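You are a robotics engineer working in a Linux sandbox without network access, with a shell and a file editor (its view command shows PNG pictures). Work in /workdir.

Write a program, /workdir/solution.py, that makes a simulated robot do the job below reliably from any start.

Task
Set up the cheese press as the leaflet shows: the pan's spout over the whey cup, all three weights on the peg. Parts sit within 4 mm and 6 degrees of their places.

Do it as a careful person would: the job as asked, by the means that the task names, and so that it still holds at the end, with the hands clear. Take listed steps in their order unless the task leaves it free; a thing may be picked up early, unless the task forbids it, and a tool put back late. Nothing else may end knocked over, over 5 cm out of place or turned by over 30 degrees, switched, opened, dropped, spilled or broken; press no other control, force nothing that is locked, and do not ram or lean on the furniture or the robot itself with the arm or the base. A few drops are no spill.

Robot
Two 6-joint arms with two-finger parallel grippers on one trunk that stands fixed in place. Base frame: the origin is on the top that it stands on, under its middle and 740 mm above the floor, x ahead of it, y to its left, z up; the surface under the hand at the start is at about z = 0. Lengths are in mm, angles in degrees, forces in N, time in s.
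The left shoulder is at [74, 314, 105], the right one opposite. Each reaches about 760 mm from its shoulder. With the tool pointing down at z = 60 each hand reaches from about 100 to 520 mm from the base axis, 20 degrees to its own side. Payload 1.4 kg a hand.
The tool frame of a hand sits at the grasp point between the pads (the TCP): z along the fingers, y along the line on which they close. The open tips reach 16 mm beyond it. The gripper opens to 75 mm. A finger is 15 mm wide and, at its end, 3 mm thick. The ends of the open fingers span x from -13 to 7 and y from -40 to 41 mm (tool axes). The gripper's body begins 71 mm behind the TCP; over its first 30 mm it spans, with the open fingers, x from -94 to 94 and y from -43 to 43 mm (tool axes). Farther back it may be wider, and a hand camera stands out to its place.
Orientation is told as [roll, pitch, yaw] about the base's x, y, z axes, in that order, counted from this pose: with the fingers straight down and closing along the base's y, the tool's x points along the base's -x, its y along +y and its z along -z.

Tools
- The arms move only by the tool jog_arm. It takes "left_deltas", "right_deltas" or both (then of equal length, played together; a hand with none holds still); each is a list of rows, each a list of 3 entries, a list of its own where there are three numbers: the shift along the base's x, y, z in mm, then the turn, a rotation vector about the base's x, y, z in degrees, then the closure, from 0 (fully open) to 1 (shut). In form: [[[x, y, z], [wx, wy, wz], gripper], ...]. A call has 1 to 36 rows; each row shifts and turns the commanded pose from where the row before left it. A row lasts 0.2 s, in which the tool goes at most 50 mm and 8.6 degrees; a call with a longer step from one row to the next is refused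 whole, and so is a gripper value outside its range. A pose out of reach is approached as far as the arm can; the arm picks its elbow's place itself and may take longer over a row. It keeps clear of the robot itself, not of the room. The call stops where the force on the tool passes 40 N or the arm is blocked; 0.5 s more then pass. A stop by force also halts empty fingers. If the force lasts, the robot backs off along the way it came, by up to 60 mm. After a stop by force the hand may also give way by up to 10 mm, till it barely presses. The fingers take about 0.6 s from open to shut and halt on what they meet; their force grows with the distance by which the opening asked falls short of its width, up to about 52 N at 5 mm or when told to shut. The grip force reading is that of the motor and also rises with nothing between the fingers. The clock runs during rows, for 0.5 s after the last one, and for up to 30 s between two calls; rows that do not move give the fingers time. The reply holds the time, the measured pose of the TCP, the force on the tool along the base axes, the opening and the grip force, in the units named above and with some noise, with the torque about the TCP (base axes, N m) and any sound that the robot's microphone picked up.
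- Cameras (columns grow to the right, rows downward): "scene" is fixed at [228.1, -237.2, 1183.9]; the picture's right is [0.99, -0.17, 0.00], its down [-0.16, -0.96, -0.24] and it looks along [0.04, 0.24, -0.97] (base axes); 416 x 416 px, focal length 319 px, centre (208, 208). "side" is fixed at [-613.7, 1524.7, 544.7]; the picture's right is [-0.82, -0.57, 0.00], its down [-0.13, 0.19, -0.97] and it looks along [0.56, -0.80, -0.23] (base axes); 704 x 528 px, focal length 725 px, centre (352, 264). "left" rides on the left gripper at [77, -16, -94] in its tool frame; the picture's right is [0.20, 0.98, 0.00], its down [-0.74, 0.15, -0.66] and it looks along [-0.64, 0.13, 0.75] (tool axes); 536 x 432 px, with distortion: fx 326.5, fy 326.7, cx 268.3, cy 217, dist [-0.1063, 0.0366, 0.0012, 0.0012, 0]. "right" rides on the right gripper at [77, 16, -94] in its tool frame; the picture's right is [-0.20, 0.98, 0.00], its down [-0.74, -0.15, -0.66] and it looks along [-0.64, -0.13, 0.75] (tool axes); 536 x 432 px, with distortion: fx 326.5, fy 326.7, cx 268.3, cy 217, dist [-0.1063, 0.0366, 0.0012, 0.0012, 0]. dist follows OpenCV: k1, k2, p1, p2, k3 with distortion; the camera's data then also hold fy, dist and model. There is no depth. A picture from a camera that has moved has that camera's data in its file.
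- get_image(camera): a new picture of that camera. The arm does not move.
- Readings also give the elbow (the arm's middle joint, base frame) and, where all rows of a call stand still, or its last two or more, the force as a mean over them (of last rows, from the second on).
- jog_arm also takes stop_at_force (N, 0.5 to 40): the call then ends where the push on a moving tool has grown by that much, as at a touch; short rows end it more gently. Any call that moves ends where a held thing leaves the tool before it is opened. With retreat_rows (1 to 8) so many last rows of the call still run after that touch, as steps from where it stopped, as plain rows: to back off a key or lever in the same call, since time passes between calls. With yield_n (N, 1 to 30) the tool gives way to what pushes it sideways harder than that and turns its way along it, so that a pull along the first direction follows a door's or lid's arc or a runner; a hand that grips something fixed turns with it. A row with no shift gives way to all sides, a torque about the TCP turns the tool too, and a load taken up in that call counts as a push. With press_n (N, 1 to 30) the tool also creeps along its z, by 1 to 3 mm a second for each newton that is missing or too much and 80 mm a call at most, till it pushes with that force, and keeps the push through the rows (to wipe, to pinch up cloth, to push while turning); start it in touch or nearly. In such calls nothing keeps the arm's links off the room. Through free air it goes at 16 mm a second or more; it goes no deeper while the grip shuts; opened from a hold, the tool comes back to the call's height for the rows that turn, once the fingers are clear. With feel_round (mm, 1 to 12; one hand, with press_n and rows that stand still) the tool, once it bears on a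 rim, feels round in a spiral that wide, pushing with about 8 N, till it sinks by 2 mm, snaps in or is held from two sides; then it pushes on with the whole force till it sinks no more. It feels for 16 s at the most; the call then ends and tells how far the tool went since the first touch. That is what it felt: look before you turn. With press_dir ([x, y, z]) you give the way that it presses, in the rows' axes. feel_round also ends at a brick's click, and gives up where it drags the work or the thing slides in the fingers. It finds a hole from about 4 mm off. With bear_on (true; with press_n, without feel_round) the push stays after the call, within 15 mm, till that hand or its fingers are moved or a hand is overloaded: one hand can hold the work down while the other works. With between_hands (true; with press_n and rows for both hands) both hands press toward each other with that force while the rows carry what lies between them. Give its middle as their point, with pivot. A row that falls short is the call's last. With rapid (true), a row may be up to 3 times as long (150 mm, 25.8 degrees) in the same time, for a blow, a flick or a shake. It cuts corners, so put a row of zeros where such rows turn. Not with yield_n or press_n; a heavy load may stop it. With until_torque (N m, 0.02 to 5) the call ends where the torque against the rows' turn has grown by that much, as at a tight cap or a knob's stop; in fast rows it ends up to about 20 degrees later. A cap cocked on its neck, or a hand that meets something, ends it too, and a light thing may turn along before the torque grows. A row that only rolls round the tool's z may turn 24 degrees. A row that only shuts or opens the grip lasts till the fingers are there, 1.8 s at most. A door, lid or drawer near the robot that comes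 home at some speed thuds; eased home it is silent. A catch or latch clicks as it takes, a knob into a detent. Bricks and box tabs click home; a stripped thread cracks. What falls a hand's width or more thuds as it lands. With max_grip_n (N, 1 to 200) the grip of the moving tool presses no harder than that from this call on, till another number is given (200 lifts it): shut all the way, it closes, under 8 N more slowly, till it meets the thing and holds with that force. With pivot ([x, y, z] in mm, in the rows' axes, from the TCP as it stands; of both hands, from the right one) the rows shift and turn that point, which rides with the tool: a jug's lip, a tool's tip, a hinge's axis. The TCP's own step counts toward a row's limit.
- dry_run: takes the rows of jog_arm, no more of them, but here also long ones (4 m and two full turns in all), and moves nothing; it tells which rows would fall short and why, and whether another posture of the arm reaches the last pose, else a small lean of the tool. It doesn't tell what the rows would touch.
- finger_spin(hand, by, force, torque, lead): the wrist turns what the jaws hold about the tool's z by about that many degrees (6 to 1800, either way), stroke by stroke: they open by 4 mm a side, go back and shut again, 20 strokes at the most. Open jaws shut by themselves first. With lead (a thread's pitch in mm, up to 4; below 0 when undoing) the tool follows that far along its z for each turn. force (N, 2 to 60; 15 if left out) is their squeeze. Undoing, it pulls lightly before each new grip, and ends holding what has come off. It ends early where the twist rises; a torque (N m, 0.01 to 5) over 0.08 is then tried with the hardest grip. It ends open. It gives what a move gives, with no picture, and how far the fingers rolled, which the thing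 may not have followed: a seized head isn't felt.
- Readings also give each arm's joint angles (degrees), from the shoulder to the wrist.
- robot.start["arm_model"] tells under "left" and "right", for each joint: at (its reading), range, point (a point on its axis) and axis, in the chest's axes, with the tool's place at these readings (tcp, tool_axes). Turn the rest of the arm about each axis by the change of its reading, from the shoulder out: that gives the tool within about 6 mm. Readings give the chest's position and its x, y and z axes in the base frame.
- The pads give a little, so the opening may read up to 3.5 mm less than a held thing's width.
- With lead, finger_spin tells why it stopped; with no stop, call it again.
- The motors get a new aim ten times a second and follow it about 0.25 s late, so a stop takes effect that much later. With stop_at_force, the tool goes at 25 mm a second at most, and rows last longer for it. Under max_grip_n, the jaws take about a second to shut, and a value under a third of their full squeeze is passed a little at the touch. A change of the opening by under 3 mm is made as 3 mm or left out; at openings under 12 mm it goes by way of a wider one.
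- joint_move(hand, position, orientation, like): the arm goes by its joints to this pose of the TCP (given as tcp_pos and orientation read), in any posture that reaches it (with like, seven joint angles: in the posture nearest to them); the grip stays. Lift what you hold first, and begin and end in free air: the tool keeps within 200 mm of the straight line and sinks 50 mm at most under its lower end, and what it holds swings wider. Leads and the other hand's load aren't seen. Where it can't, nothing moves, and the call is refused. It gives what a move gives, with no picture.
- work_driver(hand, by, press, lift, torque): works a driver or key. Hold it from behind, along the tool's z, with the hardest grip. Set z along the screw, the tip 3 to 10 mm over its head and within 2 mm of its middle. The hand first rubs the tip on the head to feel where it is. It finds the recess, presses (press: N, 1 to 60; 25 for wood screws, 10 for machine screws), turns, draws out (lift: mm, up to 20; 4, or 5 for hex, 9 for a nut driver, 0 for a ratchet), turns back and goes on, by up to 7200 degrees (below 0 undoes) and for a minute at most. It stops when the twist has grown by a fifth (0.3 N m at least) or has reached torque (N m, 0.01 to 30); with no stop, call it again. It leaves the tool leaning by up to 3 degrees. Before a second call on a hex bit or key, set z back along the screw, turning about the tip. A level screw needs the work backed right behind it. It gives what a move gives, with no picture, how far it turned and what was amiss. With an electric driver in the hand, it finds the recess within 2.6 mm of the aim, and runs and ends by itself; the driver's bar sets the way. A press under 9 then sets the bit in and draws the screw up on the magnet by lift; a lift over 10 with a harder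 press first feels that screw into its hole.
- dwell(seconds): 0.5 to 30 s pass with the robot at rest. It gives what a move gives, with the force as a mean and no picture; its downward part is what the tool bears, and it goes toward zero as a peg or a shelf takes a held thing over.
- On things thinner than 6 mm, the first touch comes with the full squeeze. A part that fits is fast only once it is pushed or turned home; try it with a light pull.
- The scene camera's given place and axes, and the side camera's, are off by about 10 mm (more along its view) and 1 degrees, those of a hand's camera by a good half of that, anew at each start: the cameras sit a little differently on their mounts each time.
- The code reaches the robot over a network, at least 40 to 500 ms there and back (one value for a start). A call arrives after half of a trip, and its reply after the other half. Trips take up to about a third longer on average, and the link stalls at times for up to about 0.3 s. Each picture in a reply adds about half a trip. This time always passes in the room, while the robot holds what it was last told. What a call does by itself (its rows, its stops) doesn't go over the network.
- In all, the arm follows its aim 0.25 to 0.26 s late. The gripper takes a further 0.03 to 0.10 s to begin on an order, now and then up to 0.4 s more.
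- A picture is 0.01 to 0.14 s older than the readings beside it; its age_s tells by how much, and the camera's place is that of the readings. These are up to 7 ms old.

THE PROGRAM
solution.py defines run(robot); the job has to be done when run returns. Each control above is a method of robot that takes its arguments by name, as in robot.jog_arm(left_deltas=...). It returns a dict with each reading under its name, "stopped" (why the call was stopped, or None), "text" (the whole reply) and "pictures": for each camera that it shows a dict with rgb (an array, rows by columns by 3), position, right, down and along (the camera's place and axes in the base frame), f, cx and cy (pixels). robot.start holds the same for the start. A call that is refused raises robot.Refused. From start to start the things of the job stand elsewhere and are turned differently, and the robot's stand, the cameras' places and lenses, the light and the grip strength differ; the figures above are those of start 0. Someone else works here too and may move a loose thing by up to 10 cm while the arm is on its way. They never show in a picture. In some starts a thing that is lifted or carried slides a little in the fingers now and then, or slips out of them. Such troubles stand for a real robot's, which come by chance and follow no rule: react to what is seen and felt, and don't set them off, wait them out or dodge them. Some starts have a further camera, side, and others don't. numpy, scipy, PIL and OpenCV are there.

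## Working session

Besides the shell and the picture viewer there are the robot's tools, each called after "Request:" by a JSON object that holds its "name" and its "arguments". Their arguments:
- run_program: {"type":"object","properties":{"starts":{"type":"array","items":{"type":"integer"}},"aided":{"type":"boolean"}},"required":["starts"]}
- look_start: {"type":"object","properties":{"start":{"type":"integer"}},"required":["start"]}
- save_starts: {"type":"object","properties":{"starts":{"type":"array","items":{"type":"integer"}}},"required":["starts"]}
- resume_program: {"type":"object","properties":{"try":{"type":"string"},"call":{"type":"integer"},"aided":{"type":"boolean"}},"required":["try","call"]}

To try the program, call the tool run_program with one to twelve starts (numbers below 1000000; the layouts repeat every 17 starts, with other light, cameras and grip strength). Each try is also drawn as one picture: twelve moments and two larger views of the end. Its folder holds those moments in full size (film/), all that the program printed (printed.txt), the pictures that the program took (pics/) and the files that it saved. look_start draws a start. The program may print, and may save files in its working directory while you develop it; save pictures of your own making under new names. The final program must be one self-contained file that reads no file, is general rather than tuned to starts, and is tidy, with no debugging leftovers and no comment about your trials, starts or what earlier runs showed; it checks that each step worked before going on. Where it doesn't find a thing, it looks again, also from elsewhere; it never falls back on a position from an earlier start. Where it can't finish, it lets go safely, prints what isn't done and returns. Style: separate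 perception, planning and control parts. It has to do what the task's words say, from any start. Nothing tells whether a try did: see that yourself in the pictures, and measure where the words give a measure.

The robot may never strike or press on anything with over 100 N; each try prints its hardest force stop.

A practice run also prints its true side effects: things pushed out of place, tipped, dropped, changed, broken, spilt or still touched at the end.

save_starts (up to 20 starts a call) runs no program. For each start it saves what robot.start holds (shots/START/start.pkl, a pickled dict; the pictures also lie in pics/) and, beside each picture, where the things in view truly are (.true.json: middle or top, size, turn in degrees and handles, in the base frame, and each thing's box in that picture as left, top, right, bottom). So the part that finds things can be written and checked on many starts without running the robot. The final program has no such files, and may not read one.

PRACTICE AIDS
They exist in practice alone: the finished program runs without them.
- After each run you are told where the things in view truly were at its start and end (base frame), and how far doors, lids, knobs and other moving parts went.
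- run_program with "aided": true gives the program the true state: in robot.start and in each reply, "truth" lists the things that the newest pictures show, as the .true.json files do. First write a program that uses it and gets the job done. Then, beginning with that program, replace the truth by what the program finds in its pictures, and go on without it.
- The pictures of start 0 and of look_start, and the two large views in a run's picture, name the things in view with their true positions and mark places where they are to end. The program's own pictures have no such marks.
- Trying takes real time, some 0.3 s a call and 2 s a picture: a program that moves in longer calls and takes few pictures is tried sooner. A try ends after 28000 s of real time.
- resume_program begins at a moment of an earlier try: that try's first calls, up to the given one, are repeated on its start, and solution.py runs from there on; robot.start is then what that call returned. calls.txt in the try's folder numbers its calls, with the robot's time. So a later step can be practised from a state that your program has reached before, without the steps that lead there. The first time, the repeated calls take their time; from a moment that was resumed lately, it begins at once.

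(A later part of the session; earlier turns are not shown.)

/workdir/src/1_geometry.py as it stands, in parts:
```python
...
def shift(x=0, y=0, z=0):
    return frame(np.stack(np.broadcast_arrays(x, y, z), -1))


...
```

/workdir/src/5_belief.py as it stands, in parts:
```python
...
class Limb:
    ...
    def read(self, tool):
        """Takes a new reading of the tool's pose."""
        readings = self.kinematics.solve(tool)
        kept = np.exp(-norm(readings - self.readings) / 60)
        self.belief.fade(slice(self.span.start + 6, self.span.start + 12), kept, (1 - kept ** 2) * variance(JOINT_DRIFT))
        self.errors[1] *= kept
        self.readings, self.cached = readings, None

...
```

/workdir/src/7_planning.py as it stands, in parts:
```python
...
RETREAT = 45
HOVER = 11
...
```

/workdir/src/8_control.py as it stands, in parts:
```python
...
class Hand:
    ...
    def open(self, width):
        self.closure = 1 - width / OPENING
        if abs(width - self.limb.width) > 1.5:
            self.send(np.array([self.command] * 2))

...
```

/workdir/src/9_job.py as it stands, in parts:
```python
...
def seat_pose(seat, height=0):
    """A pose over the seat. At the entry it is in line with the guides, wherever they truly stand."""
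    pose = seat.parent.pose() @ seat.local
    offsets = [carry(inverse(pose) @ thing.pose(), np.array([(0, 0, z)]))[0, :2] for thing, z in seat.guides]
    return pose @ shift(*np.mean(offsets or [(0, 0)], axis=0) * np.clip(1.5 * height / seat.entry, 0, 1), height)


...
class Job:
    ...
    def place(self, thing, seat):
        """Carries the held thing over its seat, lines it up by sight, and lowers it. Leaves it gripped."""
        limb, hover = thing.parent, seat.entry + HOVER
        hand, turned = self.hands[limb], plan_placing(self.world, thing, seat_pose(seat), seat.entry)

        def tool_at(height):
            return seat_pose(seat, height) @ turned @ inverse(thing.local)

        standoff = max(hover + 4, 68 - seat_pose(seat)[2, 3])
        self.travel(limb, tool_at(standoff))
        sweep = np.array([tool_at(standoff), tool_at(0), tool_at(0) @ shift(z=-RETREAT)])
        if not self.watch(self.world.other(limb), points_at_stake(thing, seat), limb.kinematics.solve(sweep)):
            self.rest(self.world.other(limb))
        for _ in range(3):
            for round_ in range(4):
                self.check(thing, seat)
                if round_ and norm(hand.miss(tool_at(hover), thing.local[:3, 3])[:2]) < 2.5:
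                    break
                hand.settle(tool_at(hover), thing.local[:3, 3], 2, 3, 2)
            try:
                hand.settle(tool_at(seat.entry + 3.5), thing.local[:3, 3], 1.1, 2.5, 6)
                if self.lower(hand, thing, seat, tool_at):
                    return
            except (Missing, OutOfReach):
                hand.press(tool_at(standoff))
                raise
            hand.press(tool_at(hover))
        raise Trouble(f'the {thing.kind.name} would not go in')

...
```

```bash
cd /workdir && cat src/7_planning.py dev/wrap.py dev/dry.py
```

```text
# ======================================================================================
# Planning: grasps, viewpoints and routes, all in the arms' true joint angles
# ======================================================================================

BOARD = 8
FAR = 60
APPROACH = 65
RETREAT = 45
HOVER = 11
ARMS_APART = 40
PARKED = 125
LEAFLET = Shape([Hull([(x, y, z) for x, z in ((508, 0), (760, 0), (640, 270), (760, 270)) for y in (-300, 300)])])
BASIN = Shape([Box((497, 760), (-660, -180), (0, 90))])
POLE = Shape([Tube(50, 0, 900)])
COLUMNS = [Shape([Tube(50, 0, 150, x=60, y=y), Box((20, 100), (y - 105, y + 105), (0, 20))]) for y in (300, -300)]


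class Trouble(Exception):
    """A step can't go on as it was planned."""


class OutOfReach(Trouble):
    """A move was not begun, as the arm would not get there."""


def carry_balls(poses, balls):
    centres = carry(poses, balls[:, :3])
    return np.concatenate([centres, np.broadcast_to(balls[:, 3:], centres.shape[:-1] + (1,))], -1)


def shape_gap(shape, pose, balls):
    """The least distance of each set of balls from a shape, up to FAR."""
    local = carry(inverse(pose), balls[..., :3])
    beyond = np.maximum(np.abs(local - shape.middle) - shape.half, 0)
    near = (beyond ** 2).sum(-1) < (FAR + balls[..., 3]) ** 2
    gaps = np.full(near.shape, float(FAR))
    gaps[near] = shape.distance(local[near]) - balls[..., 3][near]
    return gaps.min(-1)


def arm_balls(limb, joints, width):
    """The balls of the gripper (fingers first) and those of the links, at each of the joint angles."""
    links = limb.kinematics.links(joints)
    gripper = carry_balls(links[-1], np.r_[finger_balls(width), palm_balls(limb.camera.local)])
    return gripper, np.concatenate([carry_balls(links[i], balls) for i, balls in LINK_BALLS], -2), links


class Space:
    """The room as one arm finds it: with its load, with or without the other arm."""

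    def __init__(self, world, limb, width=None, ignore=(), loaded=True, other_at=None):
        self.limb, self.solve = limb, limb.kinematics.solve
        self.width = limb.width if width is None else width
        self.held = world.held_by(limb) if loaded else None
        self.obstacles = [(shape, np.eye(4)) for shape in (LEAFLET, BASIN, POLE)]
        self.obstacles += [(thing.shape, thing.pose()) for thing in world.located()
                           if thing not in ignore and thing.parent is not limb]
        self.floor = max([2 * thing.shape.half[2] + BOARD for thing in world.things if not thing.located], default=0)
        self.others = None
        if other_at is not None:
            other = world.other(limb)
            gripper, links, _ = arm_balls(other, np.reshape(other_at, (-1, 6)), other.width)
            self.others = np.concatenate([gripper[:, ::3], links], 1).reshape(-1, 4)

    def leeway(self, joints):
        """How far the joints are from their stops."""
        readings = joints - self.limb.errors[0]
        return np.nan_to_num(np.minimum(readings - JOINT_LOW, JOINT_HIGH - readings).min(-1), nan=-99)

    def gaps(self, joints):
        """The least distance to each obstacle, at each of the joint angles."""
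        hand, arm, links = arm_balls(self.limb, joints, self.width)
        lows = hand[..., 2] - hand[..., 3] - BOARD * (np.arange(hand.shape[1]) >= FINGER_BALLS)
        if self.held:
            load = carry_balls(links[-1] @ self.held.local, self.held.shape.balls())
            hand, lows = np.concatenate([hand, load], 1), np.c_[lows, load[..., 2] - load[..., 3]]
        whole = np.concatenate([hand, arm], 1)
        upper_arm = LINK_SOLIDS[0][1].distance(carry(inverse(links[1]), hand[..., :3])) - hand[..., 3]
        gaps = [lows.min(1) - self.floor, upper_arm.min(1) - 8] + [shape_gap(column, np.eye(4), hand) - 8 for column in COLUMNS]
        gaps += [shape_gap(shape, pose, whole) for shape, pose in self.obstacles]
        if self.others is not None:
            distance, index = KDTree(self.others[:, :3]).query(whole[..., :3], distance_upper_bound=190)
            gaps.append((distance - np.r_[self.others[:, 3], 0][index] - whole[..., 3] - ARMS_APART).min(1))
        return np.minimum(np.array(gaps).T, FAR)

    def rate(self, stations, least=1.5, comfort=20):
        """How good each column of tool poses is for the arm; minus infinity where it won't do."""
        joints = self.solve(stations)
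        leeway, value = self.leeway(joints).min(0), np.full(stations.shape[1], -np.inf)
        able = leeway > 3
        if able.any():
            joints = joints[:, able]
            gaps = np.min([self.gaps(station) for station in joints], axis=0)
            crowding = (np.maximum(1 - gaps / comfort, 0) ** 2).sum(1)
            twisting = ((joints[0, :, 4] - 90) / 70) ** 2 + (joints[0, :, 5] / 170) ** 2
            value[able] = np.where(gaps.min(1) > least, np.minimum(leeway[able], 10) / 10 - crowding - twisting, -np.inf)
        return value


def hand_pose(place, heading, lean):
    """The tool facing a heading, its fingers leaning forward from straight down."""
    return frame(place) @ turn('z', heading) @ turn('y', -np.asarray(lean)) @ FINGERS_DOWN


def beside_shoulder(limb, swing, radius, height, lean):
    """Joint angles for the hand facing away from its shoulder; swing counts outward."""
    swing = swing * limb.kinematics.side
    place = limb.kinematics.shoulder * (1, 1, 0) + (radius * np.cos(swing * DEG), radius * np.sin(swing * DEG), height)
    return limb.kinematics.solve(hand_pose(place, swing, lean))


def grasps_of(kind, limb):
    """Tool poses in the part's frame, by manner of grip and by heading, and each manner's worth."""
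    grip, fingers, palm = kind.grip, finger_balls(kind.grip.opening), palm_balls(limb.camera.local)
    grasps, worth = [], []
    for height, lean, aside in mesh(grip.heights, grip.leans, grip.aside):
        grasp = hand_pose((0, aside, height), 0, lean)
        way_in = turn('z', grip.headings[0] + 120) @ grasp @ shift(z=-np.array([0, 15, 30]))
        finger_gap, palm_gap = (shape_gap(kind.shape, np.eye(4), carry_balls(way_in, b)).min() for b in (fingers, palm))
        if finger_gap > 0 and palm_gap > 6:
            grasps.append(turn('z', grip.headings) @ grasp)
            worth.append(-.004 * lean - .002 * (height - grip.heights[0]) - max(1 - palm_gap / 14, 0))
    return np.array(grasps), np.array(worth)


def rate_picks(world, limb, thing, pose, grasps, lift):
    tools = pose @ grasps.reshape(-1, 4, 4)
    stations = np.array([tools, tools @ shift(z=-APPROACH / 2), tools @ shift(z=-APPROACH), shift(z=lift) @ tools])
    space = Space(world, limb, thing.kind.grip.opening, [thing], loaded=False)
    values = space.rate(stations)
    for tool in thing.spoilt:
        values -= 1.5 * np.exp(-(norm((tools - tool) * (60, 60, 60, 1), axis=(1, 2)) / 40) ** 2)
    return values.reshape(grasps.shape[:-2])


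def rate_places(world, limb, thing, goal, grasps, entry):
    flat = grasps.reshape(-1, 4, 4)
    stations = np.array([goal @ flat, goal @ shift(z=entry / 2) @ flat, goal @ shift(z=entry + HOVER + 4) @ flat,
                         goal @ flat @ shift(z=-RETREAT)])
    space = Space(world, limb, release_width(thing.kind), [thing], loaded=False)
    return space.rate(stations).reshape(grasps.shape[:-2])


def release_width(kind):
    return min(kind.grip.width + 16, OPENING)


def pair_up(kind, picks, places):
    """The worth of each grasp at the pick, given the best way in which it can be put down."""
    if kind.period == 0:
        places = places.max(1, keepdims=True)
    elif kind.period == 180:
        places = np.maximum(places, np.roll(places, places.shape[1] // 2, 1))
    return picks + places


Move = namedtuple('Move', 'value limb grasp goal entry')


def plan_move(world, thing, lift, goal, entry, favour=None):
    """The best arm and grasp to take a thing to its goal, or to a stopover from which it gets there."""
    kind, pose, ways = thing.kind, thing.pose(), {}
    for limb in world.limbs.values():
        grasps, worth = grasps_of(kind, limb)
        picks = rate_picks(world, limb, thing, pose, grasps, lift) + worth[:, None]
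        if limb is favour:
            picks -= norm((pose @ grasps @ shift(z=-APPROACH) - limb.pose())[..., :3, :] * (60, 60, 60, 1), axis=(2, 3)) / 150 - .5
        ways[limb] = grasps, worth, picks, rate_places(world, limb, thing, goal, grasps, entry)

    def best_leg(places_by_limb, onward, goal, entry):
        moves = []
        for limb, places in places_by_limb.items():
            values = pair_up(kind, ways[limb][2], places)
            grasp = ways[limb][0][np.unravel_index(values.argmax(), values.shape)]
            moves.append(Move(min(values.max(), onward), limb, grasp, goal, entry))
        return max(moves, key=lambda move: move.value)

    best = best_leg({limb: way[3] for limb, way in ways.items()}, np.inf, goal, entry)
    if best.value > -1:
        return best
    takers = [limb for limb, way in ways.items() if np.isfinite(way[2]).any()]
    finishers = [limb for limb, way in ways.items() if np.isfinite(way[3]).any()]
    for stop in stopovers(world, thing) if takers and finishers else ():
        onward = max(pair_up(kind, rate_picks(world, limb, thing, stop, ways[limb][0], lift) + ways[limb][1][:, None],
                             ways[limb][3]).max() for limb in finishers)
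        if onward - 1.2 > best.value:
            move = best_leg({limb: rate_places(world, limb, thing, stop, ways[limb][0], BOARD) for limb in takers},
                            onward, stop, BOARD)
            best = max(best, move._replace(value=move.value - 1.2), key=lambda move: move.value)
    if not np.isfinite(best.value):
        raise Trouble(f'no grasp takes the {kind.name} to its place')
    return best


def stopovers(world, thing):
    """Poses on the bare table at which the thing can be set down to be gripped anew."""
    if thing.kind is POST:
        return []
    yaws = np.arange(0, thing.kind.period or 1, 45)
    poses = (frame(world.bare_places)[:, None] @ turn('z', yaws)).reshape(-1, 4, 4)
    balls = carry_balls(poses, thing.shape.balls())
    obstacles = [(other.shape, other.pose()) for other in world.located() if other is not thing]
    obstacles += [(shape, np.eye(4)) for shape in [LEAFLET, BASIN, POLE] + COLUMNS]
    room = np.min([shape_gap(shape, pose, balls) for shape, pose in obstacles], axis=0)
    off_table = KDTree(world.bare_places[:, :2]).query(balls[..., :2])[0].max(1)
    value, chosen = room - off_table - norm(poses[:, :2, 3] - (280, 0), axis=1) / 10, []
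    for i in np.argsort(-value)[:np.count_nonzero(room > 20)]:
        if room[i] > 20 and all(norm((poses[i] - pose) * (100, 100, 0, 1)) > 60 for pose in chosen):
            chosen.append(poses[i])
    return chosen[:6 + 2 * len(yaws)]


def plan_placing(world, thing, goal, entry):
    """The goal, turned as the part allows, that suits the arm that holds the thing."""
    turns = turn('z', np.arange(0, 360, thing.kind.period or 5))
    values = rate_places(world, thing.parent, thing, goal, turns @ inverse(thing.local), entry)
    if not np.isfinite(values.max()):
        raise Trouble(f'the {thing.kind.name} lies badly in the hand')
    return turns[values.argmax()]


def plan_stopover(world, thing):
    """Where on the bare table the held thing is best put down."""
    turns = turn('z', np.arange(0, 360, thing.kind.period or 10)) @ inverse(thing.local)
    stops = stopovers(world, thing)
    if not stops:
        raise Trouble(f'no room to put the {thing.kind.name} down')
    return max(stops, key=lambda stop: rate_places(world, thing.parent, thing, stop, turns, BOARD).max())


def plan_rest(world, limb, swings):
    """Joint angles beside the shoulder at which the arm is clear, with any load upright."""
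    space, poses = Space(world, limb, other_at=world.other(limb).joints()), []
    for swing in swings:
        tool = limb.kinematics.tool(beside_shoulder(limb, swing, 210, 215, 25))
        if space.held:
            grasp = inverse(space.held.local)
            heading = bearing(tool[:3, 1]) - bearing(grasp[:3, 1])
            tool = turn('z', heading) @ grasp
            tool[:3, 3] = limb.kinematics.tool(beside_shoulder(limb, swing, 300, 110 + grasp[2, 3] / 2, 25))[:3, 3]
            tool[2, 3] += grasp[2, 3] / 2
        poses.append(tool)
    values = space.rate(np.array(poses)[None], 10, 50) - .1 * np.arange(len(poses))
    if not np.isfinite(values.max()):
        raise OutOfReach('no place to rest')
    return space.solve(poses[values.argmax()])


def plan_views(world, limb, points, other_at, least=25, unlike=(), distance=230):
    """Joint angles, best first, from which the hand's camera sees the points, unlike earlier ones."""
    space, target = Space(world, limb, OPENING, other_at=other_at), points.mean(0)
    joints = world.random.uniform((-70, -45, 34, -82, 28, -112), (85, 75, 140, 82, 152, 112), (40000, 6))
    joints = np.r_[[limb.joints()], joints + limb.errors[0]]
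    tools = limb.kinematics.tool(joints)
    cameras = tools @ limb.camera.local
    seen, offset = carry(inverse(cameras), target[None])[:, 0], cameras[:, :3, 3] - target
    aside, far = norm(seen[:, :2] / np.maximum(seen[:, 2:], 1) - (0, -.25), axis=1), norm(offset, axis=1)
    value = -np.abs(far - distance) / 300 - aside - 2 * np.maximum(.45 - offset[:, 2] / far, 0)
    value -= norm(joints - limb.joints(), axis=1) / 400
    for earlier in unlike:
        value += np.minimum(norm(joints - earlier, axis=1), 70) / 70
    framing = np.flatnonzero((aside < .5) & (tools[:, 2, 3] > 70) & (tools[:, 2, 2] < -.2))
    views = []
    for batch in np.array_split(framing[np.argsort(-value[framing])], len(framing) // 200 + 1):
        rating = space.rate(tools[None, batch], least, least + 15)
        for i, rated in list(zip(batch[rating > -np.inf], rating[rating > -np.inf]))[:25]:
            share = world.share_seen(limb, tools[i], points)
            views += [(value[i] + .3 * rated + 2.5 * share, i)] * int(share > .15)
        if len(views) >= 15:
            break
    return [joints[i] for _, i in sorted(views, reverse=True)]


def plan_route(space, start, goal, random, wanted=28):
    """Joint angles through which straight joint moves lead from start to goal, keeping their distance."""
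    tool, ends = space.limb.kinematics.tool, np.array([start, goal])
    end_places, end_gaps = tool(ends)[:, :3, 3], space.gaps(ends)
    end_gaps = np.minimum(end_gaps, np.maximum(end_gaps.min(1, keepdims=True), 4))
    slant = max(10, tilt(tool(ends) @ space.held.local).max() + 3) if space.held else 0

    def passable(joints, gap):
        tools = tool(joints)
        if space.held and tilt(tools @ space.held.local).max() > slant:
            return np.zeros(len(joints), bool)
        ramps = end_gaps - 1.5 + .3 * norm(tools[:, None, :3, 3] - end_places, axis=2, keepdims=True)
        return (space.gaps(joints) > np.minimum(ramps.min(1), gap)).all(1)

    def clear(a, b, gap):
        steps = np.linspace(a, b, int(norm(b - a) / 2) + 2)[1:]
        return passable(steps[::-4], gap).all() and passable(steps, gap).all()

    for gap, count in ((wanted, 0), (wanted, 300), (.6 * wanted, 500), (.3 * wanted, 900)):
        nodes = via_points(space, ends, count, random)
        nodes = np.r_[ends, nodes[passable(nodes, gap)][:70]] if len(nodes) else ends
        route = lazy_search(nodes, lambda a, b: clear(a, b, gap))
        if route:
            return np.array(route)
    raise OutOfReach('no route')


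def via_points(space, ends, count, random):
    """Joint angles above and around the direct way, with the load upright."""
    kinematics = space.limb.kinematics
    share = np.clip(random.uniform(-.3, 1.3, (count, 1)), 0, 1)
    tools = kinematics.tool(ends[0] + share * (ends[1] - ends[0]))
    places, size = tools[:, :3, 3] - kinematics.shoulder, random.uniform(.1, 1, count)
    radial = bearing(places)
    moves = turn('z', radial) @ shift(*(size * random.uniform((-230, -110, -20), (70, 110, 220), (count, 3)).T))
    if space.held:
        grip = space.held.local
        yaw = bearing((tools @ grip)[:, :3, 0]) + size * random.normal(0, 25, count)
        axes = turn('z', yaw) @ inverse(grip) if count else tools
    else:
        axes = turn('z', radial) @ turn('y', -size * random.uniform(-15, 45, count)) @ turn('z', -radial) @ tools
    joints = space.solve(frame(tools[:, :3, 3] + moves[:, :3, 3], axes[:, :3, :3]))
    return joints[space.leeway(joints) > 3]


def lazy_search(nodes, clear, patience=260):
    """The shortest way from node 0 to node 1; an edge is checked only when it is about to be used."""
    cost = norm((nodes[:, None] - nodes) * (1, 1, 1, .5, .4, .4), axis=2) + 12
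    queue, routes = [(0, 0, 0, 0)], {}
    while queue and patience:
        _, spent, node, parent = heapq.heappop(queue)
        if node in routes:
            continue
        patience -= 1
        if node and not clear(nodes[parent], nodes[node]):
            continue
        routes[node] = routes.get(parent, []) + [nodes[node]]
        if node == 1:
            return routes[1]
        for other in set(range(len(nodes))) - set(routes):
            total = spent + cost[node, other]
            heapq.heappush(queue, (total + 1.4 * cost[other, 1] * (other != 1), total, other, node))
    return None




# ---- dev wrapper (never part of the final program) ----
import os, sys, time, pickle, traceback, json, io
np.set_printoptions(precision=1, suppress=True, linewidth=200)
cv2.setNumThreads(1)
_NAMES = {'cheese press base': BASE, 'guide post': POST, 'whey cup': CUP, 'drip pan': PAN, 'filled cheese mould': MOULD,
          'round follower': FOLLOWER, 'pusher block': BLOCK, 'pressing plate': PLATE, 'iron weight': WEIGHT}
_KINDS = [BASE, CUP, PAN, MOULD, FOLLOWER, BLOCK, POST, PLATE, WEIGHT, RACK]
class _D: n = 0; t = 0; truth = None; fits = []; out = None; job = None; pic = None; picn = 0
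def _log(*a):
    print(*a, file=_D.out, flush=True)
def _short(t): return t.kind.name.split()[-1][:3]
class _Robot:
    def __init__(s, r): s._r = r; s.Refused = r.Refused; s.start = r.start
    def __getattr__(s, name):
        f = getattr(s._r, name)
        def call(*a, **k):
            if name == 'get_image': _flush()
            rep = f(*a, **k); _D.n += 1; _D.t = rep.get('time_s', _D.t)
            _D.truth = rep.pop('truth', None) or (None if name == 'get_image' else _D.truth)
            _D.last = rep if name not in ('get_image', 'dry_run') else getattr(_D, 'last', rep)
            if name == 'dry_run':
                if 'fall short' in rep['text']: _log(f'  #{_D.n} ! ' + rep['text'][:200])
            elif name != 'get_image':
                extra = [l for l in rep['text'].split('\n') if l and not l.startswith(('left_', 'right_', 'chest', 'time_s', 'truth')) and 'joints allow' not in l]
                if extra or rep['stopped']: _log(f'  #{_D.n} ! {rep["stopped"]} {extra}'[:400])
            return rep
        return call
def _true(t):
    k = _NAMES[t['name']]; off = {'cheese press base': 36.5, 'drip pan': 26.5}.get(t['name'], 0)
    return frame(t['centre']) @ turn('z', t['yaw']) @ shift(-off, 0, -t['size'][2] / 2)
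def _err(thing):
    c = [t for t in _D.truth or [] if _NAMES.get(t['name']) is thing.kind]
    if not c: return ''
    off = {BASE.name: 36.5, PAN.name: 26.5}.get(thing.kind.name, 0)
    mid = lambda t: carry(thing.pose(), np.array([(off, 0, t['size'][2] / 2)]))[0] - t['centre']
    t = min(c, key=lambda t: norm(mid(t))); e = mid(t)
    return f"[{e[0]:.0f},{e[1]:.0f},{e[2]:.0f}|{tilt(thing.pose()):.0f}/{t['tilt']:.0f}]"
def _flush():
    if _D.pic is None: return
    p, n, name = _D.pic; S = 1.5
    im = cv2.resize(np.ascontiguousarray(p.raw[..., ::-1]), None, fx=S, fy=S, interpolation=cv2.INTER_CUBIC)
    for t, T, good in _D.fits:
        P, D = t.visible(T)
        if not len(P): continue
        u, nn, _ = t.linearise(T, P, D); o, c = p.nearest_edges(u, nn, 1.5); w = c / (1 + (o / .9) ** 4)
        for a, b in zip(u, w):
            c = ((a + .5) * S - .5) * 16
            cv2.circle(im, (int(c[0]), int(c[1])), 14, ((0, 255, 0) if good else (255, 255, 0)) if b > .35 else (0, 0, 255), -1, cv2.LINE_AA, 4)
    cv2.putText(im, f'{n} {name}', (4, 22), 0, .8, (0, 255, 255), 2)
    cv2.imwrite(f'ov/{n:03d}.jpg', im, [1, 88]); _D.fits = []; _D.pic = None
def _patch(cls, name):
    def deco(f):
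        o = getattr(cls, name); setattr(cls, name, lambda s, *a, **k: f(o, s, *a, **k))
    return deco
@_patch(World, 'develop')
def _(o, s, name, data):
    p = o(s, name, data); p.raw = np.asarray(data['rgb']); _D.pic = p, _D.n, name
    cv2.imwrite(f'raw/{_D.n:03d}.png', p.raw[..., ::-1]); _snap(f'raw/{_D.n:03d}.pkl', (s, name, {k: v for k, v in data.items() if k != 'rgb'}, _D.truth))
    return p
@_patch(World, 'try_fit')
def _(o, s, picture, thing, *a):
    f = o(s, picture, thing, *a); e = inverse(picture.camera.pose()) @ thing.pose()
    if a and _D.tried and not (f.quality > max(_D.tried[1].quality + .12, GOOD_FIT + .05) and f.points > .7 * _D.tried[1].points): return f
    _D.wide = f'W{_D.tried[1].quality * 100:.0f}>' if a and _D.tried else ''
    _D.tried = (thing, f, norm((f.pose - e)[:3, 3]), s.tracker(picture, thing)); return f
@_patch(World, 'measure')
def _(o, s, picture, thing, *a, **k):
    _D.tried = None; g = o(s, picture, thing, *a, **k)
    if _D.tried:
        _, f, d, t = _D.tried; _D.fits.append((t, f.pose, g))
        _D.words.append((thing, f"{'' if g else '~'}{_short(thing)}{_D.wide}{f.quality * 100:.0f}/{f.points}d{d:.0f}"))
    return g
_D.words = []
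@_patch(World, 'observe')
def _(o, s, picture, *a, **k):
    _D.words = []; r = o(s, picture, *a, **k)
    _log(f'  #{_D.n} see {_D.pic[2][0] if _D.pic else "?"}:', ' '.join(w + _err(t) for t, w in _D.words)); return r
@_patch(World, 'find')
def _(o, s, picture, thing, *a, **k):
    r = o(s, picture, thing, *a, **k)
    _log(f'  #{_D.n} find {_short(thing)} {bool(r)} {thing.pose()[:3, 3]} {_err(thing)}')
    if r: _D.fits.append((s.tracker(picture, thing), inverse(picture.camera.pose()) @ thing.pose(), True))
    return r
@_patch(World, 'calibrate')
def _(o, s, picture):
    if picture.limb.calibrated: return
    r = o(s, picture); _log(f'  #{_D.n} calibrate {picture.limb.calibrated}', to_twist(inverse(picture.limb.told_mount) @ picture.camera.local)); return r
@_patch(Hand, 'follow')
def _(o, s, path, pace, *a, **k):
    before = s.limb.pose()
    try: o(s, path, pace, *a, **k)
    finally:
        T = s.kinematics.tool(path[-1]); m = s.limb.pose()
        _log(f"  #{_D.n} t{_D.t:.0f} mv {s.name[0]} v{pace.shift} n{len(path)} d{norm((T - before)[:3, 3]):.0f} to{T[:3, 3].round().astype(int)} off{(m - T)[:3, 3]} {norm(to_twist(inverse(T) @ m)[3:]):.1f}deg F{np.round(_D.last[s.name + '_ft_force']).astype(int)} ")
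_D.sends = []
@_patch(Hand, 'send')
def _(o, s, commands, **k):
    e = dict(h=s.name, n=_D.n, t0=_D.t, c0=s.command.copy(), q0=s.limb.readings.copy(), cs=np.array(commands), load=s.limb.load, bias=s.bias.copy(), fr=s.friction.copy(), who=[f.name for f in traceback.extract_stack()])
    o(s, commands, **k); e.update(q=s.limb.readings.copy(), t=_D.t, F=_D.last[s.name + '_ft_force'], M=_D.last[s.name + '_ft_torque']); _D.sends.append(e)
for _n in ('open', 'shut'):
    @_patch(Hand, _n)
    def _(o, s, *a, _n=_n, **k):
        r = o(s, *a, **k); _log(f"  #{_D.n} {_n} {s.name[0]} {a} -> w{s.limb.width} f{_D.last[s.name + '_finger_force']}"); return r
for _n in TRACE:
    @_patch(Job, _n)
    def _(o, s, *a, _n=_n, **k):
        _log(f"{_n} {' '.join(_short(x) if isinstance(x, Thing) else s.hands[x].name for x in a if isinstance(x, (Thing, Limb)))} #{_D.n} t{_D.t:.0f}")
        if _n == 'fit': _snap(f'snap/{_D.n}.pkl', s)
        try: r = o(s, *a, **k)
        except Trouble as e:
            if not hasattr(e, 'told'): e.told = 1; _log(f'TROUBLE in {_n}: {e!r} @{[f.name for f in traceback.extract_tb(e.__traceback__) if f.name[0] not in "_<"]}')
            raise
        if isinstance(r, (bool, np.bool_)) and not r: _log(f'  {_n} -> {r}')
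        if _n in ('lower', 'fit'): _log(f'  {_n} misfit', np.array(misfit(*a[-3 if _n == 'lower' else 0:][:2])))
        if isinstance(r, Move): _log(f'  move {s.hands[r.limb].name} goal {r.goal[:3, 3]} value {r.value:.2f} lean {180 - tilt(r.grasp):.0f} grasp {r.grasp[:3, 3]} held {(inverse(a[0].local))[:3, 3]}')
        return r
class _P(pickle.Pickler):
    def persistent_id(s, x):
        if isinstance(x, _Robot): return 'robot'
        if isinstance(x, Kind): return ('kind', x.name)
        if isinstance(x, Shape):
            for k in _KINDS:
                if x is k.shape: return ('shape', k.name)
        if isinstance(x, type) and globals().get(x.__name__) is x: return ('class', x.__name__)
        if isinstance(x, Trouble): return ('class', 'Trouble')
class _U(pickle.Unpickler):
    def persistent_load(s, p):
        if p == 'robot': return s.robot
        if p[0] == 'class': return globals()[p[1]]
        k = next(k for k in _KINDS if k.name == p[1]); return k if p[0] == 'kind' else k.shape
def _snap(path, x):
    with open(path, 'wb') as f: _P(f).dump(x)
def _load(path, robot=None):
    u = _U(open(path, 'rb')); u.robot = robot; return u.load()
_run = run
def run(robot):
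    _D.out = open('out.txt', 'w'); t0 = time.time()
    for d in ('ov', 'raw', 'snap'): os.makedirs(d, exist_ok=True)
    r = _Robot(robot); _D.last = robot.start; _D.truth = robot.start.pop('truth', None)
    try:
        if RESUME:
            _D.n = int(RESUME.split('/')[-1][:-4]); job = _load(RESUME, r); Job.survey = lambda s: None
            Job.__init__ = lambda s, robot: s.__dict__.update(job.__dict__) or [setattr(h, 'robot', robot) for h in s.hands.values()] and None
        _run(r)
    except Exception as e:
        _log(traceback.format_exc() if not isinstance(e, Trouble) else 'GAVE UP'); print('EXC', repr(e)[:100])
    pickle.dump(_D.sends, open('sends.pkl', 'wb'))
    _flush(); _log(f'end #{_D.n} t{_D.t:.0f} real{time.time() - t0:.0f} cpu{time.process_time():.0f}')
"""plans the whole job on true layouts with a kinematic stand-in robot and no pictures"""
import sys,json,pickle,time,traceback;sys.path.insert(0,'/workdir/dev')
import lib;from lib import *
from collect import true_pose,NAMES
class Fake:
    def __init__(s,st): s.start=st;s.T={h:read_tool(st,h) for h in('left','right')};s.w={h:75 for h in s.T};s.t=0;s.n=0
    def dry_run(s,**k): return {'text':''}
    def jog_arm(s,left_deltas=None,right_deltas=None,**k):
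        h='left' if left_deltas else 'right';rows=left_deltas or right_deltas;assert len(rows)<=36
        for d,w,g in rows:
            assert norm(d)<=50 and norm(w)<=8.6,(d,w)
            s.T[h]=frame(s.T[h][:3,3]+d,spin(w)@s.T[h][:3,:3]);s.w[h]=75*(1-g) if g<1 else s.width
        s.t+=.2*len(rows)+.8;s.n+=1;T=s.T[h]
        return {'stopped':None,'text':'',h+'_tcp_pos':T[:3,3],h+'_orientation':Rotation.from_matrix((T@FINGERS_DOWN)[:3,:3]).as_euler('xyz',degrees=True),h+'_grip_width':s.w[h]}
lib.FRICTION[:]=1e-6;lib.STIFFNESS[:]=1e9;lib.JOINT_GIVE[:]=0
class J(Job):
    def picture(s,name): s.pics=getattr(s,'pics',0)+1
    def look(s,limb,wanted=()): s.picture(0);return list(wanted)
    def recover(s,t): s.line.append(f'<{t} {[f.name for f in traceback.extract_tb(t.__traceback__)][1:3]}>');Job.recover(s,t)
    def lower(s,hand,thing,seat,tool_at): hand.glide(tool_at(0));return True
    def watch(s,limb,points,*a,**k):
        ok=Job.watch(s,limb,points,*a,**k);d=norm(limb.camera.pose()[:3,3]-points.mean(0))
        if not ok or d>380: s.line.append(f'[{d:.0f}]' if ok else '[blind]')
    def pick(s,thing,seat):
        s.robot.width=thing.kind.grip.width;m=Job.pick(s,thing,seat)
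        s.line.append(f"{thing.kind.name.split()[-1][:3]}:{s.hands[m.limb].name[0]}{180-tilt(m.grasp):.0f}/{m.value:.1f}"+('*' if norm(m.goal-seat_pose(seat))>25 else ''));return m
def setup(n,jit=0,seed=0):
    st=pickle.load(open(f'/workdir/shots/{n}/start.pkl','rb'));j=J(Fake(st));W=j.world;j.line=[];rng=np.random.default_rng(seed)
    tr=[true_pose(t) for t in json.load(open(f'/workdir/shots/{n}/pics/000_scene.true.json'))['things'] if t['name'] in NAMES];ws=iter(j.weights)
    for k,T in tr:
        if k=='post': continue
        t=next(ws) if k=='weight' else getattr(j,k);t.local=T;t.located=True
    P=np.array([T[:3,3] for k,T in tr if k=='post']);j.rack.local=frame(P[0])@turn('z',bearing(P[3]-P[0]));j.rack.located=True;j.rack.shape=rack(SOCKETS,False)
    for x in SOCKETS: p=W.add(POST);p.put(j.rack,j.rack.pose()@shift(x),np.eye(6));p.located=True;j.posts.append(p)
    j.todo=j.leaflet()
    pl=mesh(range(130,470,15),range(-200,260,15),[0]);bs=[t for t in json.load(open(f'/workdir/shots/{n}/pics/000_scene.true.json'))['things'] if 'board' in t['name']]
    W.bare_places=pl[np.all([np.abs(pl[:,:2]-b['centre'][:2]).max(1)>160 for b in bs],0)&(j.base.shape.distance(carry(inverse(j.base.pose()),pl+[0,0,3]))>10)]
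    for l in W.limbs.values(): l.errors[0]=rng.normal(0,jit,6);l.cached=None
    return j
if __name__=='__main__':
  for n in map(int,sys.argv[1:]):
    j=setup(n%17,2.5*(n>16),n);t0=time.time()
    try:
        j.unfold()
        for limb in j.hands:
            v=[]
            for _ in range(3): j.watch(limb,carry(j.base.pose(),ring(100,50,16)),least=45,unlike=v,distance=280);v.append(limb.joints())
            j.rest(limb)
        j.assemble();j.withdraw()
    except Trouble as e: j.line.append(f'TROUBLE {e} @{traceback.extract_tb(e.__traceback__)[-2].name}')
    print(n,f'cpu{time.time()-t0:.0f} sim{j.robot.t:.0f} calls{j.robot.n}',' '.join(j.line),flush=True)
```

```bash
cd /workdir && python3 - <<'E'
import re
p='src/7_planning.py';s=open(p).read()
s=s.replace("""def rate_places(world, limb, thing, goal, grasps, entry):
    flat = grasps.reshape(-1, 4, 4)
    stations = np.array([goal @ flat, goal @ shift(z=entry / 2) @ flat, goal @ shift(z=entry + HOVER + 4) @ flat,
                         goal @ flat @ shift(z=-RETREAT)])
""","""def standoff(goal, entry):
    \"\"\"The height over its goal to which a thing is carried before it is lined up.\"\"\"
    return max(entry + HOVER + 4, 68 - goal[2, 3])


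def rate_places(world, limb, thing, goal, grasps, entry):
    flat = grasps.reshape(-1, 4, 4)
    stations = [goal @ shift(z=height) @ flat for height in (0, entry / 2, standoff(goal, entry))]
    stations = np.array(stations + [goal @ flat @ shift(z=-RETREAT)])
""")
open(p,'w').write(s)
p='src/9_job.py';s=open(p).read()
s=s.replace("""        standoff = max(hover + 4, 68 - seat_pose(seat)[2, 3])
""","""        clear = standoff(seat_pose(seat), seat.entry)
""").replace("tool_at(standoff)","tool_at(clear)")
open(p,'w').write(s)
E
cat dev/trace.py dev/build.py; timeout 500 python3 dev/dry.py 17 0 && python3 dev/build.py && python3 -c "import ast;ast.parse(open('solution.py').read())"
```

```text
TRACE = ['survey', 'fit', 'pick', 'place', 'lower', 'release', 'search', 'watch', 'rest', 'recover', 'set_aside', 'learn_arm', 'withdraw']
"""build.py [final] [resume=path]"""
import sys,glob
a=dict(x.split('=') if '=' in x else (x,1) for x in sys.argv[1:])
s=''.join(open(f).read() for f in sorted(glob.glob('/workdir/src/[0-9]*.py'))).rstrip('\n')+'\n'
if 'final' not in a:
    s+=f"\nRESUME = {a.get('resume')!r}\n"+open('/workdir/dev/trace.py').read()+open('/workdir/dev/wrap.py').read()
compile(s,'solution.py','exec');open('/workdir/solution.py','w').write(s);print(len(s.split('\n')),'lines')
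17 cpu35 sim557 calls222 cup:r10/0.6* cup:l10/2.3 pan:r20/1.8 <no route ['place', 'rest']> mou:r30/2.4 fol:r30/2.3 [blind] blo:r30/1.7 [blind] pos:l30/2.2 pos:l40/2.2 [393] pos:l50/2.2 pos:l30/2.2 pla:l40/2.3 wei:l45/1.2 wei:l45/1.3 wei:l40/-0.1
0 cpu42 sim556 calls221 cup:r0/0.6* [403] cup:l0/2.3 pan:r20/1.8 mou:r30/2.4 fol:r30/2.3 [blind] blo:r30/1.7 [blind] pos:l30/2.2 pos:l40/2.2 pos:l50/2.2 pos:l40/2.2 [425] pla:l40/2.3 wei:l40/1.3 wei:l45/1.3 wei:l40/0.1
2057 lines
```

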